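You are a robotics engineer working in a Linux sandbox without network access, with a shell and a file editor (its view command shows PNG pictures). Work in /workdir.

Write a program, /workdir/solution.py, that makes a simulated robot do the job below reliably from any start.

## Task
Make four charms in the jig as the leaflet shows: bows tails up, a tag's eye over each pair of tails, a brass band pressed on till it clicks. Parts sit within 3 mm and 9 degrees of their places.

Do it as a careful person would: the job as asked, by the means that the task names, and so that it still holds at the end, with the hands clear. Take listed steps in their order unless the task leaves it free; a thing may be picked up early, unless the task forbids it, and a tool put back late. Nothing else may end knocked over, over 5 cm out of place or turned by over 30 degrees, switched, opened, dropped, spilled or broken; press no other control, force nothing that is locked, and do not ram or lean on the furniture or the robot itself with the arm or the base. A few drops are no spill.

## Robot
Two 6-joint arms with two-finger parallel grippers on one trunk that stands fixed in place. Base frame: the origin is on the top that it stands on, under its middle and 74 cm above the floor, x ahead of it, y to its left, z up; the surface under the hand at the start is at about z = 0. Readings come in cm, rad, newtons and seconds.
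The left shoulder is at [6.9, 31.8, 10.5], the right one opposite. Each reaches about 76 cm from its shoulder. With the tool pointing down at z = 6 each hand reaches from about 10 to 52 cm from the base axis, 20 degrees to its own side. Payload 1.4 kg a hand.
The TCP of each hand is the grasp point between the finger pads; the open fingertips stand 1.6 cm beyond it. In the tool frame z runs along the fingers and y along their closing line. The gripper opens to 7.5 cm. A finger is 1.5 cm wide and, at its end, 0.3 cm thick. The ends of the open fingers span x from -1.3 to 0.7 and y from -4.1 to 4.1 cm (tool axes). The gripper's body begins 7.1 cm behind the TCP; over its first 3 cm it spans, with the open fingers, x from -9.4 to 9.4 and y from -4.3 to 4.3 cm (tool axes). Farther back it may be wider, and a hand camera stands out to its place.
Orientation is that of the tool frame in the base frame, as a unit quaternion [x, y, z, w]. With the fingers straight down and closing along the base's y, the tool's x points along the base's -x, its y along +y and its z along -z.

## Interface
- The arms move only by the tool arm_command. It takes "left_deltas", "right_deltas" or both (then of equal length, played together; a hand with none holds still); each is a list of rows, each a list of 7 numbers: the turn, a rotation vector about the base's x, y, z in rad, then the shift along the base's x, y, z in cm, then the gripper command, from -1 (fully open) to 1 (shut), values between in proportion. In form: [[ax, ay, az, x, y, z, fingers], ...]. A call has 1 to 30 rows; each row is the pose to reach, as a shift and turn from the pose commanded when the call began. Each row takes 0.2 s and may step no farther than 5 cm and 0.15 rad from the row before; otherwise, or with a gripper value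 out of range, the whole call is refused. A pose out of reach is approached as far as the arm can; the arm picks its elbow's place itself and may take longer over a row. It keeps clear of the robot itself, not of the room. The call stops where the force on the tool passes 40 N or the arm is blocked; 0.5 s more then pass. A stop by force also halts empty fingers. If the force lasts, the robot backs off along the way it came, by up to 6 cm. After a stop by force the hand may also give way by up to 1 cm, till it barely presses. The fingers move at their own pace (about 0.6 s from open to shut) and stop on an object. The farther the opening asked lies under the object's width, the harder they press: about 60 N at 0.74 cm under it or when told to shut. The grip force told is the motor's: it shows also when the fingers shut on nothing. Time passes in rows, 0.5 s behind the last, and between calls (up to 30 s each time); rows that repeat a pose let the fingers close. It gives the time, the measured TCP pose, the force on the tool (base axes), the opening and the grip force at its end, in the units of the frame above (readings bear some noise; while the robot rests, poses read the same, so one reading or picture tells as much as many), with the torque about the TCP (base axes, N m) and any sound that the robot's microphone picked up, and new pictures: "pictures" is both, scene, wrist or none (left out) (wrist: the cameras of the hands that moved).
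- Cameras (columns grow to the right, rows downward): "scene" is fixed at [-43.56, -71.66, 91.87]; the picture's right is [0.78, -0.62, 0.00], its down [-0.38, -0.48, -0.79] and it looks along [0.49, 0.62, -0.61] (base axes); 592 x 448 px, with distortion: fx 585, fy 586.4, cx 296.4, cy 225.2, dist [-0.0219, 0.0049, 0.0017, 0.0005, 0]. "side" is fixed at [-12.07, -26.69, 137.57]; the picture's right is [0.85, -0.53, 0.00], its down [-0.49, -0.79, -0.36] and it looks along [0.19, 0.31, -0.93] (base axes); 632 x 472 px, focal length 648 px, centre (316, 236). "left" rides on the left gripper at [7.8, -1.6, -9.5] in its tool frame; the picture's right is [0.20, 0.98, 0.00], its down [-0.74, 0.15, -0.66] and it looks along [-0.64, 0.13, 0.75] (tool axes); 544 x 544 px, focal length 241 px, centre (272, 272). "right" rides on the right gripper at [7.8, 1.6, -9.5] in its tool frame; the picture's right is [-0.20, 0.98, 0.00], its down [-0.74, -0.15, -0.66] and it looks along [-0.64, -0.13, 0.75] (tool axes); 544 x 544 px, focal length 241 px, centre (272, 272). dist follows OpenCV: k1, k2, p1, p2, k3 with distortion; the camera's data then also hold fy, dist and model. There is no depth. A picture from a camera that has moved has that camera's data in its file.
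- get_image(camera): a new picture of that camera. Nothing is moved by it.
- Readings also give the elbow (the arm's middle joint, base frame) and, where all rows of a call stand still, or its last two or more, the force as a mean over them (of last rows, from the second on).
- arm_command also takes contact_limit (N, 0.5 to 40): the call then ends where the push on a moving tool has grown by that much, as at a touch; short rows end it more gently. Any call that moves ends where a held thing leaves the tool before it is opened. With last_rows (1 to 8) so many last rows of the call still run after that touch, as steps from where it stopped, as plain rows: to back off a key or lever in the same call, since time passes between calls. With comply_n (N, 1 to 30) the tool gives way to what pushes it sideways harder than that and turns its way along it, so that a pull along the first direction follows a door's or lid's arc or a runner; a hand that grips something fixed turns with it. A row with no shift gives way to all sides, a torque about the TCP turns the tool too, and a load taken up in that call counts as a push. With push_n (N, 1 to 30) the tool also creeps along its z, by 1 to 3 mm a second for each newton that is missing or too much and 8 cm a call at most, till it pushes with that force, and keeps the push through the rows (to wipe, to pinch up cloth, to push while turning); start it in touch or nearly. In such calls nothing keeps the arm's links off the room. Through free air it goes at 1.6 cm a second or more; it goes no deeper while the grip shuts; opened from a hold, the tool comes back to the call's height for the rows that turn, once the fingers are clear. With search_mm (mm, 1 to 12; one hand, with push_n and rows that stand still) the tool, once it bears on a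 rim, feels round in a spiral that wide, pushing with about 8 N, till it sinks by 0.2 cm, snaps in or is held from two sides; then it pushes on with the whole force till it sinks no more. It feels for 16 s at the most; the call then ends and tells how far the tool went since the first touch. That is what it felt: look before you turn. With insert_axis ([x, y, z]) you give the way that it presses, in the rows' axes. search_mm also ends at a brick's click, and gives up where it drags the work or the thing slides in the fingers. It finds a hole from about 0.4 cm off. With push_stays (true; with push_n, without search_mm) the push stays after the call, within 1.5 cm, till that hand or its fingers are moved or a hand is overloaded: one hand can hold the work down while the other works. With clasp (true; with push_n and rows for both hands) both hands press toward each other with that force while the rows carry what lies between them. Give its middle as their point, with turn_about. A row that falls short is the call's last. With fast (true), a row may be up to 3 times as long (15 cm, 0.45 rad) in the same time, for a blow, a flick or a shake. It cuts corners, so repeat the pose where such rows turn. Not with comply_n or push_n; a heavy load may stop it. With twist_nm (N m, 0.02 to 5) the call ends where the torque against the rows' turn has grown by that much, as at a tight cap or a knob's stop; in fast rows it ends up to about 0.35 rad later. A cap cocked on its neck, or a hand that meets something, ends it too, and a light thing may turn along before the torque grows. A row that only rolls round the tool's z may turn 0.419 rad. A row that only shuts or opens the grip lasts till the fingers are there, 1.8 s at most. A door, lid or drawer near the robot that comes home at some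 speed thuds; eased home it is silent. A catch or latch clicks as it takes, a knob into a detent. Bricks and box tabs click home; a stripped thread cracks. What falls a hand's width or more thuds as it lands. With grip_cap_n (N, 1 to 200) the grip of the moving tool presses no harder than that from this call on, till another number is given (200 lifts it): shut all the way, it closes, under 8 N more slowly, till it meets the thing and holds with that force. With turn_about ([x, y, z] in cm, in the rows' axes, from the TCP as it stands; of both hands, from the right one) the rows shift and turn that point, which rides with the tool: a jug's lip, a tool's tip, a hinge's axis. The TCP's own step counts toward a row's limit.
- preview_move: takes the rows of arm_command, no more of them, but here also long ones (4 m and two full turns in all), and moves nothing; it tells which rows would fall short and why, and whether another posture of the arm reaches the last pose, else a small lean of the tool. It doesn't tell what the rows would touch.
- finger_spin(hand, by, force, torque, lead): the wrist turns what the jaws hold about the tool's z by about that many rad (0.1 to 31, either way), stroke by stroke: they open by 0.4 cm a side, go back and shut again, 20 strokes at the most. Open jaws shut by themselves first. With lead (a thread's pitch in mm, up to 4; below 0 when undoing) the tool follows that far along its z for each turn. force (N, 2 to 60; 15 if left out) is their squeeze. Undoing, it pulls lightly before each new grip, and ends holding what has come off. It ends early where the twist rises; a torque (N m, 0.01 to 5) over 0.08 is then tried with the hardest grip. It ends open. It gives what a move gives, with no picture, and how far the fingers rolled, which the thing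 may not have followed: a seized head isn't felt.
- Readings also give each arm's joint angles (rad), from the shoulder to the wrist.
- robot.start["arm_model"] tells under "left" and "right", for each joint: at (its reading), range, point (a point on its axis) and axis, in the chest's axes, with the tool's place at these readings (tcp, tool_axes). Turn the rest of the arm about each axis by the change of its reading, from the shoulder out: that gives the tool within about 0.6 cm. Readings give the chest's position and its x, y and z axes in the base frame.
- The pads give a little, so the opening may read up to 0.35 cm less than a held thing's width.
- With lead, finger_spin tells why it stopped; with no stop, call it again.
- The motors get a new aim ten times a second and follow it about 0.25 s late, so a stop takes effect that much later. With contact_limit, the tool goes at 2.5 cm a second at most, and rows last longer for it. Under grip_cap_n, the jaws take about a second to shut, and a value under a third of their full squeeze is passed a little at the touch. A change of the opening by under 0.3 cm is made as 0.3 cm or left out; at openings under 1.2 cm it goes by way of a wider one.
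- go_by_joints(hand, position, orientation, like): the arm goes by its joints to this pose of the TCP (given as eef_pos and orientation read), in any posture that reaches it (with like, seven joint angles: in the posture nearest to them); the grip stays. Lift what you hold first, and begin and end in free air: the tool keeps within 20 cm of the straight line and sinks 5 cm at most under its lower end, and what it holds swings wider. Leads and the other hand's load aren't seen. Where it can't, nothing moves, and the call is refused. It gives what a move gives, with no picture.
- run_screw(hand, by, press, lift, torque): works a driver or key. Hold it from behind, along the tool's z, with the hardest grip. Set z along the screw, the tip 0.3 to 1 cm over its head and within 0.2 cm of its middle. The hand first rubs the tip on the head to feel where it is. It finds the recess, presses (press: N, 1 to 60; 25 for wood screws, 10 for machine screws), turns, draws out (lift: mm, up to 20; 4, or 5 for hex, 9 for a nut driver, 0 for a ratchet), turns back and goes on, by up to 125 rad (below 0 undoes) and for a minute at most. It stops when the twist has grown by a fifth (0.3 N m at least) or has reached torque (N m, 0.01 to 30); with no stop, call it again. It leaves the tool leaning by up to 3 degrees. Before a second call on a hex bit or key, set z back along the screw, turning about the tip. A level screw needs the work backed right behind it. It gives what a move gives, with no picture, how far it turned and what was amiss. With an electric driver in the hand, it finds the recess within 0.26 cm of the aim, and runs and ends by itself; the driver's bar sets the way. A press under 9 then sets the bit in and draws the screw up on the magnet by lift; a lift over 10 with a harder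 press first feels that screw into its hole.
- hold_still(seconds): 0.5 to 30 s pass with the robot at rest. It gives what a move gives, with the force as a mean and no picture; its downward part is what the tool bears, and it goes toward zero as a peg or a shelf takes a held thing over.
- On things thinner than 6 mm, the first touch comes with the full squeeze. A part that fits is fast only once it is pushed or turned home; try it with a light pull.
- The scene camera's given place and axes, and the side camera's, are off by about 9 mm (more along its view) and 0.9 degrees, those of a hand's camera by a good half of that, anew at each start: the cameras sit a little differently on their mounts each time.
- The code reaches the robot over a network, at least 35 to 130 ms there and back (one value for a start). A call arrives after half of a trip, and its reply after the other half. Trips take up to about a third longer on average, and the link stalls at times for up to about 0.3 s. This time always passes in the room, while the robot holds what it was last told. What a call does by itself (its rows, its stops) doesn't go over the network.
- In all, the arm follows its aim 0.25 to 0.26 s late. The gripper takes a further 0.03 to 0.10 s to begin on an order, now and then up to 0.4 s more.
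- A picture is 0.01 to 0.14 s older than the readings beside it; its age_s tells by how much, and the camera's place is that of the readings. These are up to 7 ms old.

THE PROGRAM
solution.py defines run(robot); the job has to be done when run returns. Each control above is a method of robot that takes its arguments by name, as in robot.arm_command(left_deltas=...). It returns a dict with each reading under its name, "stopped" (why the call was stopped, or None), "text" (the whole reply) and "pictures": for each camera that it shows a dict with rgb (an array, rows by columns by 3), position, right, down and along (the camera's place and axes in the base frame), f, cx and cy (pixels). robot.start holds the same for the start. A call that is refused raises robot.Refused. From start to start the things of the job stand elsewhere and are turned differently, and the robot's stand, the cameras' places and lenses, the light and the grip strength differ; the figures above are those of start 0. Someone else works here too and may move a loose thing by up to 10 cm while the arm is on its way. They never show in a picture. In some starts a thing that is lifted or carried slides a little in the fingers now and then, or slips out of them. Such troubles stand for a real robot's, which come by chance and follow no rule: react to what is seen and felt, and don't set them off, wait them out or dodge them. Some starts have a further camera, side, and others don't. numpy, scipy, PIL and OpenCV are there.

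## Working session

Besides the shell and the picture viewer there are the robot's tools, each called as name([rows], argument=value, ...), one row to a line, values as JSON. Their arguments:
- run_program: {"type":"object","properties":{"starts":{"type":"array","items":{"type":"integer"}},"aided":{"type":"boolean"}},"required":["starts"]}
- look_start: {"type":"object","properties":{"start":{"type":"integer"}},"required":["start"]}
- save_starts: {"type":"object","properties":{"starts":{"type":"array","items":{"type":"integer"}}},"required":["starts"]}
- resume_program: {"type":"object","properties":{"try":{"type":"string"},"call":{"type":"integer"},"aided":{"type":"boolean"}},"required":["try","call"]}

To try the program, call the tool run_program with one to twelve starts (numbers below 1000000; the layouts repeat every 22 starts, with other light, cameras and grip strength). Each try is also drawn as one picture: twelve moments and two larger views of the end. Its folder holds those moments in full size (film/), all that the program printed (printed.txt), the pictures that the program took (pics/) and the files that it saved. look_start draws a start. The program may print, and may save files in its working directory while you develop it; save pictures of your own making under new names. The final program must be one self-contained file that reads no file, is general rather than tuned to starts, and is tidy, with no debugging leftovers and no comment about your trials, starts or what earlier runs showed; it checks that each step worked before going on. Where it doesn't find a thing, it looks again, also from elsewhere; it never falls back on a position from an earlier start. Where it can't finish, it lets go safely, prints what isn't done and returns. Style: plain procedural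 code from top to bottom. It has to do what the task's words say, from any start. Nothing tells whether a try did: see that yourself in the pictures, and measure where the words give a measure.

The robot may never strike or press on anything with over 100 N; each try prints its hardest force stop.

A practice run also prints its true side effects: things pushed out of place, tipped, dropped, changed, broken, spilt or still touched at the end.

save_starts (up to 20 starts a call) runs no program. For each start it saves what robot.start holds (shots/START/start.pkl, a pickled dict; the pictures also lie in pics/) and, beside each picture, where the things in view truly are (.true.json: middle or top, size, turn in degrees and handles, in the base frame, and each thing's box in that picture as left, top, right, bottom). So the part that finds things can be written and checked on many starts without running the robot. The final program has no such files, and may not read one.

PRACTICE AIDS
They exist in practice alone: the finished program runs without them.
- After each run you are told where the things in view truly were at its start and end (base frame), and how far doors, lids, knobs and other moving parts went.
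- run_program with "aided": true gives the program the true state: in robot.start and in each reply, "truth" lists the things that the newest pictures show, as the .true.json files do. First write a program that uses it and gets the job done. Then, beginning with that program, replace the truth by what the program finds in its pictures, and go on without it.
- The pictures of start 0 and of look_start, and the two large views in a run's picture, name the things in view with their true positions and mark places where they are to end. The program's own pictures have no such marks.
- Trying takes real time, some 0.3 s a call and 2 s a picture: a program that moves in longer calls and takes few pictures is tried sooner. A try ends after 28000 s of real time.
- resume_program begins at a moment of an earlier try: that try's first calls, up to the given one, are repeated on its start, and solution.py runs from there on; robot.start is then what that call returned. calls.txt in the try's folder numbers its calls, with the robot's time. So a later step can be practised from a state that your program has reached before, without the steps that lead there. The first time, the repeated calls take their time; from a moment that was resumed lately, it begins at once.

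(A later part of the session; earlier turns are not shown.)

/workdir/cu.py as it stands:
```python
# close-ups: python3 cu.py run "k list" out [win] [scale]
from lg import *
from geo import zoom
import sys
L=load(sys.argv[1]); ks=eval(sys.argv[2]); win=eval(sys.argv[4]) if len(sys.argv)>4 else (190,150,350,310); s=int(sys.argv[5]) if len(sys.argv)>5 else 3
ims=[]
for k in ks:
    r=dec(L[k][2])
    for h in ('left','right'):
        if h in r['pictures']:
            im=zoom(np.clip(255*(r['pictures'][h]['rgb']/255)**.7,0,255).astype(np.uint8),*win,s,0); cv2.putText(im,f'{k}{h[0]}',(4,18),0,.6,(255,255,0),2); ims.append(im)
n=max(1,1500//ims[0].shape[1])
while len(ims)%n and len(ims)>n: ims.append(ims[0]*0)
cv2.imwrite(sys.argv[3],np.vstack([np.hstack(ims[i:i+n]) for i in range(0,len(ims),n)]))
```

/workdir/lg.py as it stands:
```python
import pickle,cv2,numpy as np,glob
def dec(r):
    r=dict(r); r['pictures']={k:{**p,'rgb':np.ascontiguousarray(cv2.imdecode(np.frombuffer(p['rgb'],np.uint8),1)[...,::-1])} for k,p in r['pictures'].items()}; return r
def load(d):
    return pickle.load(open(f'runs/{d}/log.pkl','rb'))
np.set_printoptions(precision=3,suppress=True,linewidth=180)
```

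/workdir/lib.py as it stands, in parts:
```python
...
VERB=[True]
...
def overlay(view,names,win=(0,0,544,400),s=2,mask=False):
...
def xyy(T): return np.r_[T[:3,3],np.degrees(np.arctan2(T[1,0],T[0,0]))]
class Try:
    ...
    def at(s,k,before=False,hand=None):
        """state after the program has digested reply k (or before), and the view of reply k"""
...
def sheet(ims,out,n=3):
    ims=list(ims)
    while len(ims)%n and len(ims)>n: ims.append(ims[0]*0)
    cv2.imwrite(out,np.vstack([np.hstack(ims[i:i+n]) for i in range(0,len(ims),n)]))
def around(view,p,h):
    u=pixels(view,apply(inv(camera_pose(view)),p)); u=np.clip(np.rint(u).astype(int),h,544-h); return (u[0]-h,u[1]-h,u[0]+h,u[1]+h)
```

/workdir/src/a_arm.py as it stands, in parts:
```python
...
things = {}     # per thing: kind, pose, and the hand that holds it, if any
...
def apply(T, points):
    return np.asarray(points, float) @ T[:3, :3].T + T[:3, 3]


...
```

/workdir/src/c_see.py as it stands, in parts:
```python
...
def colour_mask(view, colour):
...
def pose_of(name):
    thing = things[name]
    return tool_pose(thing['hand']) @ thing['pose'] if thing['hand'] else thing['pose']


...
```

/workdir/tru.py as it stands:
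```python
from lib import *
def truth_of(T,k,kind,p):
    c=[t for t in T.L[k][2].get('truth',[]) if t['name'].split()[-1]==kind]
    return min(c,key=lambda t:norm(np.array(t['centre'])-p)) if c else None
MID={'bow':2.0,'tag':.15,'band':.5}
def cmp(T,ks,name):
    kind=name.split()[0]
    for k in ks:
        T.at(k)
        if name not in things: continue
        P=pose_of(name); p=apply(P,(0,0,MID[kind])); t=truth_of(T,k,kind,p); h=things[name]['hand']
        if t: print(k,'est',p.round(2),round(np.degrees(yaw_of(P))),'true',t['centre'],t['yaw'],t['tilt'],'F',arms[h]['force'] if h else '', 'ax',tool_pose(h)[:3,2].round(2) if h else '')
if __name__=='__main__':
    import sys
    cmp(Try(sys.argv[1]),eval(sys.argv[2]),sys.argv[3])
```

View /workdir/runs/024_start113/film.png

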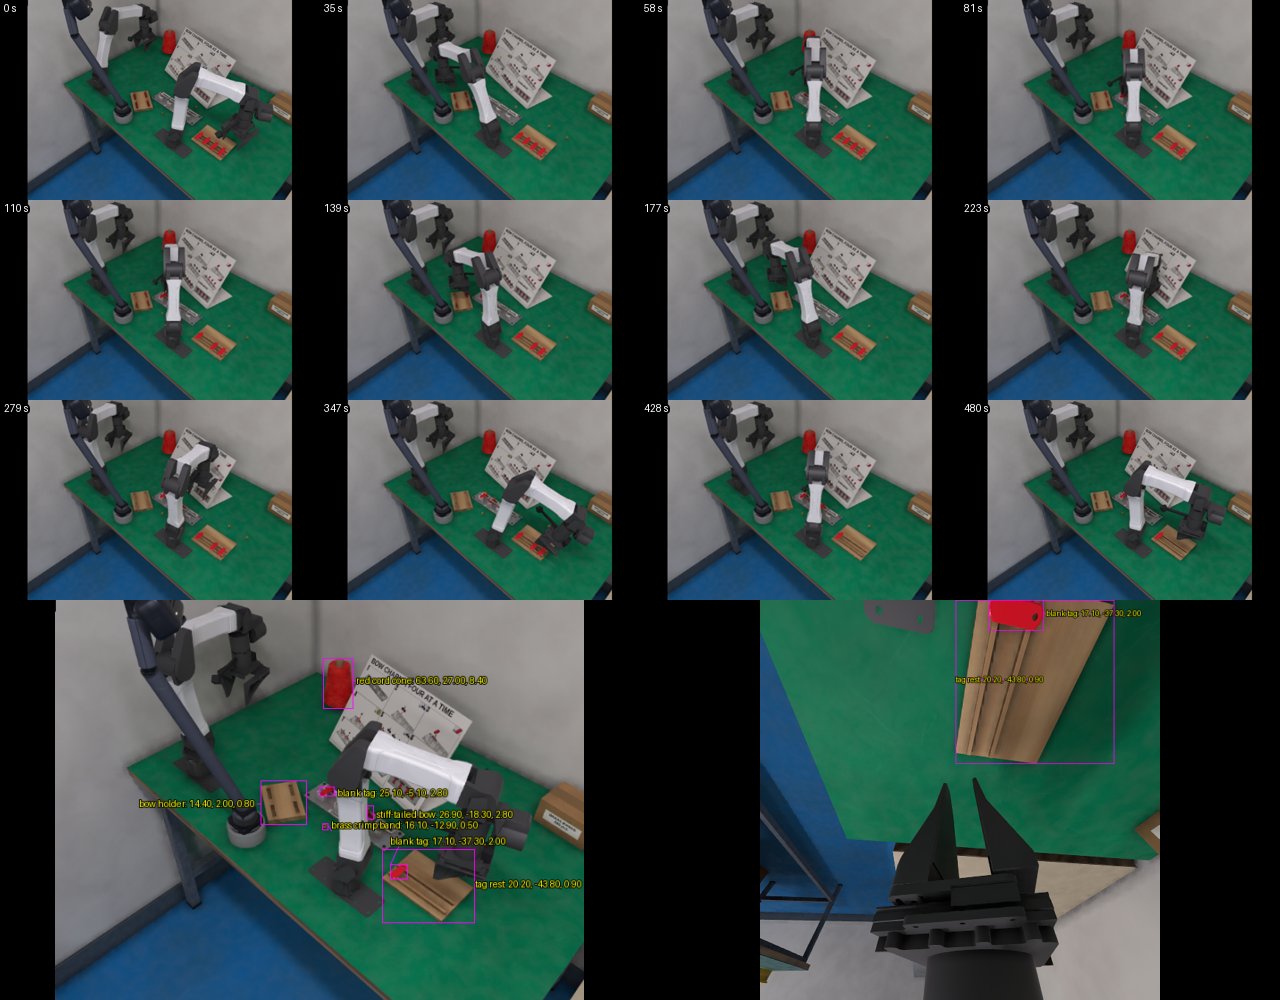

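```bash
cd /workdir; python3 cu.py 024_start113 "[85,86,108,109]" v/a.png "(170,130,350,310)" 4; python3 - <<'EOF'
from lg import *
L=load('024_start113')
for k in (84,85,86,108):
    print(k,L[k][2]['right_eef_pos'],L[k][2]['right_finger_gap'],L[k][2]['right_finger_force'],[t for t in L[k][2].get('truth',[]) if 'bow' in t['name'] and 'holder' not in t['name'] and abs(t['centre'][1]+11)<1.2 and t['centre'][0]<25][:1])
EOF
```

```text
84 [15.42, -1.86, 10.97] 0.26 12.6 []
85 [26.73, -11.49, 10.71] 0.0 0.0 [{'name': 'stiff-tailed bow', 'centre': [24.0, -11.1, 2.4], 'size': [4.6, 0.8, 4.0], 'yaw': 92.0, 'tilt': 46, 'foot_top_z': [0.7, 4.1]}]
86 [26.71, -11.5, 10.72] 1.02 0.0 [{'name': 'stiff-tailed bow', 'centre': [24.0, -11.1, 2.4], 'size': [4.6, 0.8, 4.0], 'yaw': 92.0, 'tilt': 46, 'foot_top_z': [0.7, 4.1]}]
108 [19.18, 4.14, 11.05] 0.26 10.1 [{'name': 'stiff-tailed bow', 'centre': [24.0, -11.1, 2.4], 'size': [4.6, 0.8, 4.0], 'yaw': 92.0, 'tilt': 46, 'foot_top_z': [0.7, 4.1]}]
```

View /workdir/v/a.png

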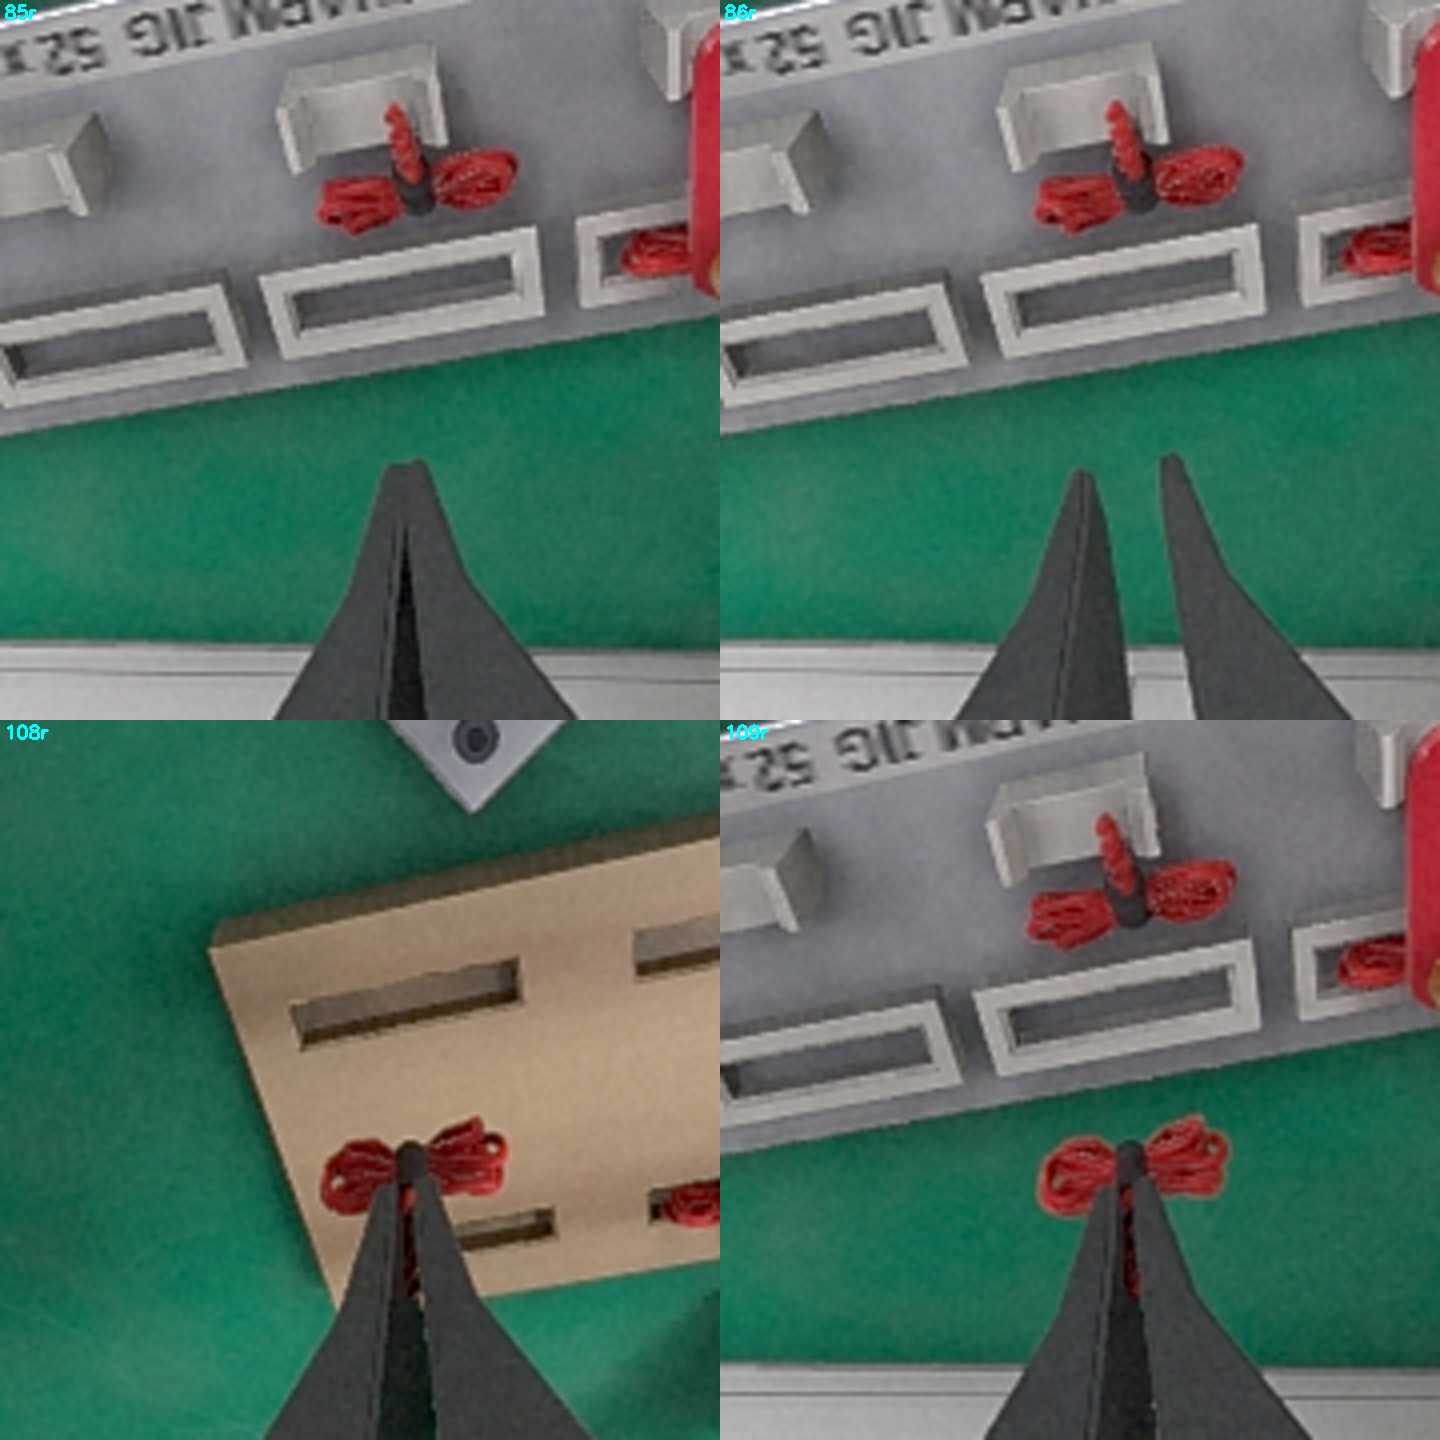

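```bash
cd /workdir; grep -E "^[0-9]+ (plan|closed|TROUBLE|parts band)" runs/024_start119/trace.txt | cut -c1-260 | grep -E "band" | head -24; echo; grep -E "^(1[2-9]|20) " runs/024_start120/trace.txt | cut -c1-200 | grep -v "align leaflet" | tail -32; python3 - <<'EOF'
from lg import *
L=load('024_start120')
for k in (18,19,20,21): print(k,L[k][0],L[k][2]['left_eef_pos'],L[k][2]['left_finger_gap'],L[k][2]['left_finger_force'],L[k][2]['time'])
EOF
```

```text
6 parts band [(array([11.7, 16.2,  0. ]), 1), (array([  4.4, -14.1,   0. ]), 2), (array([29.1, 16.5,  0. ]), 6), (array([ 35.6, -23.3,   0. ]), 4), (array([16.6, -5.5,  0. ]), 2), (array([13.3, -5.7,  0. ]), 1)]
12 parts band [(array([11.7, 16.1,  0. ]), 1), (array([  4.4, -14.1,   0. ]), 2), (array([29.2, 16.4,  0. ]), 6), (array([ 35.7, -23.3,   0. ]), 4), (array([16.7, -5. ,  0.8]), 2), (array([13.4, -5.2,  0.8]), 1)]
48 plan band 17 0 left 0.3187592690186316 [ 0. -0. -1.] [22.098 24.638  2.88 ]
53 closed band 17 1.06 [ 0.004 -0.008 -0.002 -0.149  0.037 -0.211]
186 plan band 19 1 left 0.25526077983682927 [-0. -0. -1.] [22.001 18.043  2.876]
188 TROUBLE band 1 the band is not where it was
205 parts band [(array([11.7, 16. ,  0. ]), 3), (array([  4.6, -14.3,   0. ]), 3), (array([ 35.7, -23.6,   0. ]), 7), (array([13.5, -5.8,  0.8]), 1), (array([17.6, -5.6,  0.8]), 1), (array([10. , -6.1,  0.8]), 2)]
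205 plan band 22 1 left 0.567308362642845 [-0. -0. -1.] [21.991 18.047  2.874]
206 TROUBLE band 1 the band is not where it was
223 parts band [(array([11.7, 16. ,  0. ]), 1), (array([ 35.4, -23.6,   0. ]), 3), (array([19.5, -5.2,  0.8]), 1), (array([17.7, -5. ,  0.8]), 1), (array([13.3, -5.3,  0.8]), 2)]
223 plan band 16 1 left 0.9804912361949858 [-0.174  0.    -0.985] [21.973 18.045  2.873]
229 closed band 16 1.1 [-0.001  0.    -0.002  0.04   0.04  -0.008]
245 plan band 18 2 right 0.7597532783540283 [ 0. -0. -1.] [21.871 11.442  2.879]
253 closed band 18 1.06 [ 0.002 -0.002 -0.    -0.032 -0.061 -0.017]
271 plan band 20 3 right 0.308987867002278 [ 0.  0. -1.] [21.762  4.842  2.888]
272 TROUBLE band 3 the band is not where it was
288 parts band [(array([11.7, 15.9,  0. ]), 3), (array([12.5, -5.8,  0.8]), 2), (array([15.9, -5.7,  0.8]), 1), (array([ 9.8, -6. ,  0.8]), 2), (array([19. , -5.5,  0.8]), 1)]
288 plan band 15 3 left 0.40352258226984883 [ 0. -0. -1.] [21.749  4.845  2.889]
295 closed band 15 1.1 [ 0.001  0.     0.001 -0.02   0.011  0.034]

12 align rest 0 0.0 0.0 [0. 0. 0. 0. 0. 0.] [0.008 0.008 0.006 0.409 0.326 0.342]
12 parts band [(array([ 18.8, -21. ,   0. ]), 2), (array([ 26.2, -18.7,   0. ]), 6), (array([22.4,  7.8,  0. ]), 4), (array([28.5,  4.4,  0. ]), 4)]
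12 plan bow 10 0 left 0.6997247130435476 [ 0.  0. -1.] [17.512 35.246  0.798]
12 travel left [11.2   52.573 10.5  ] 1
13 align jig 0 0.0 0.0 [0. 0. 0. 0. 0. 0.] [0.01  0.005 0.008 0.313 0.412 0.21 ]
13 align holder 111 0.93 4.5 [ 0.004  0.007  0.007 -0.28   0.097  0.121] [0.003 0.004 0.002 0.011 0.012 0.028]
13 align bow 10 25 0.68 15.1 [ 0.002  0.004  0.004 -0.35   0.509  0.014] [0.005 0.005 0.021 0.019 0.034 0.038]
14 align jig 0 0.0 0.0 [0. 0. 0. 0. 0. 0.] [0.007 0.005 0.007 0.267 0.29  0.161]
14 align holder 101 0.98 2.9 [ 0.002  0.007  0.001 -0.124  0.028 -0.039] [0.003 0.004 0.002 0.01  0.01  0.024]
14 align bow 10 25 0.68 6.3 [ 0.    -0.003  0.001 -0.037 -0.049 -0.017] [0.005 0.004 0.021 0.018 0.03  0.035]
14 miss [-0.051  0.021 -0.119] [ 0.  -4.8 -1.1] ['holder', 'bow 10']
15 align jig 0 0.0 0.0 [0. 0. 0. 0. 0. 0.] [0.007 0.004 0.007 0.264 0.281 0.153]
15 align holder 91 0.98 3.5 [ 0.003  0.004 -0.004  0.055  0.     0.024] [0.003 0.003 0.002 0.011 0.009 0.021]
15 align bow 10 25 0.52 2.0 [-0.002 -0.005 -0.    -0.007  0.004 -0.002] [0.004 0.004 0.021 0.017 0.032 0.033]
15 miss [-0.118 -0.065 -0.033] [-0.6  0.6  1.6] ['holder', 'bow 10']
16 align jig 0 0.0 0.0 [0. 0. 0. 0. 0. 0.] [0.006 0.004 0.007 0.261 0.268 0.14 ]
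16 align holder 88 0.99 3.0 [ 0.003  0.005  0.001 -0.027  0.022 -0.041] [0.002 0.003 0.002 0.01  0.009 0.019]
16 align bow 10 25 0.4 0.4 [-0.001 -0.002 -0.    -0.004 -0.001  0.001] [0.004 0.004 0.021 0.016 0.031 0.031]
16 miss [-0.011  0.205  0.588] [-0.1  1.7  6.9] ['holder']
17 align jig 0 0.0 0.0 [0. 0. 0. 0. 0. 0.] [0.004 0.004 0.007 0.251 0.229 0.1  ]
17 align holder 88 0.99 4.0 [ 0.002  0.003 -0.003  0.042 -0.027  0.031] [0.002 0.003 0.002 0.01  0.008 0.018]
17 align bow 10 25 0.4 1.1 [-0.    -0.    -0.    -0.02   0.005  0.005] [0.004 0.004 0.021 0.015 0.031 0.029]
17 miss [-0.009  0.202  0.594] [-1.9 -0.3  8.4] ['holder']
18 align jig 0 0.0 0.0 [0. 0. 0. 0. 0. 0.] [0.004 0.004 0.007 0.249 0.227 0.091]
18 align holder 88 0.99 1.4 [ 0.002  0.003  0.     0.002  0.013 -0.   ] [0.002 0.003 0.001 0.01  0.008 0.017]
18 align bow 10 25 0.4 0.9 [-0.    -0.001 -0.    -0.017  0.004  0.004] [0.004 0.004 0.021 0.015 0.03  0.029]
18 miss [-0.007  0.206  0.572] [-0.5  1.7  9. ] ['holder']
19 align jig 0 0.0 0.0 [0. 0. 0. 0. 0. 0.] [0.004 0.003 0.007 0.249 0.227 0.087]
19 align holder 88 0.99 1.5 [ 0.001  0.004 -0.001 -0.021  0.002 -0.004] [0.002 0.003 0.001 0.01  0.008 0.017]
19 align bow 10 25 0.36 1.5 [-0.    -0.001 -0.    -0.022  0.006  0.004] [0.004 0.004 0.021 0.015 0.03  0.028]
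19 miss [-0.01   0.211  0.579] [-0.3  1.   9. ] ['holder']
20 TROUBLE bow 0 the fingers missed the bow
18 arm_command [10.41, 52.63, 5.51] 1.36 0.0 37.4
19 arm_command [10.4, 52.63, 5.52] 1.36 0.1 38.3
20 arm_command [10.51, 52.4, 5.62] 0.0 42.0 39.8
21 arm_command [10.41, 52.29, 5.9] 1.0 0.0 42.0
```

```bash
cd /workdir; cat > g31.py <<'EOF'
from tru import *
VERB[0]=False
T=Try('024_start120'); ims=[]
for k in (13,14,15,16):
    v=T.at(k); P=pose_of('bow 10'); t=truth_of(T,k,'bow',P[:3,3]); print(k,xyy(P).round(2),t['centre'],xyy(pose_of('holder')@things['bow 10']['home'][1]).round(2))
    w=around(v,apply(P,(0,0,2)),45); im=overlay(v,['bow 10'],w,4); cv2.putText(im,str(k),(4,18),0,.6,(255,255,0),2); ims.append(im)
T=Try('024_start119')
for k in (187,188,206,272):
    v=T.at(k,True); 
    if v is None: continue
    w=around(v,(15,-5.5,0.8),90); im=overlay(v,[],w,2); m=colour_mask(v,'brass')[w[1]:w[3],w[0]:w[2]]
    cs,_=cv2.findContours(m.astype(np.uint8),cv2.RETR_LIST,cv2.CHAIN_APPROX_NONE)
    for c in cs: cv2.polylines(im,[(c*2).astype(np.int32)],True,(255,0,255))
    cv2.putText(im,str(k),(4,18),0,.6,(255,255,0),2); ims.append(im)
sheet(ims,'v/a.png',4)
EOF
python3 g31.py | head
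```

```text
13 [10.94 52.7   0.8  20.97] [10.3, 52.8, 2.8] [11.45 52.36  0.8  20.74]
14 [10.94 52.69  0.8  20.97] [10.3, 52.8, 2.8] [11.46 52.39  0.8  20.69]
15 [10.95 52.69  0.81 20.96] [10.3, 52.8, 2.8] [11.47 52.4   0.8  20.64]
16 [10.96 52.7   0.81 20.96] [10.3, 52.8, 2.2] [11.49 52.41  0.8  20.66]
```

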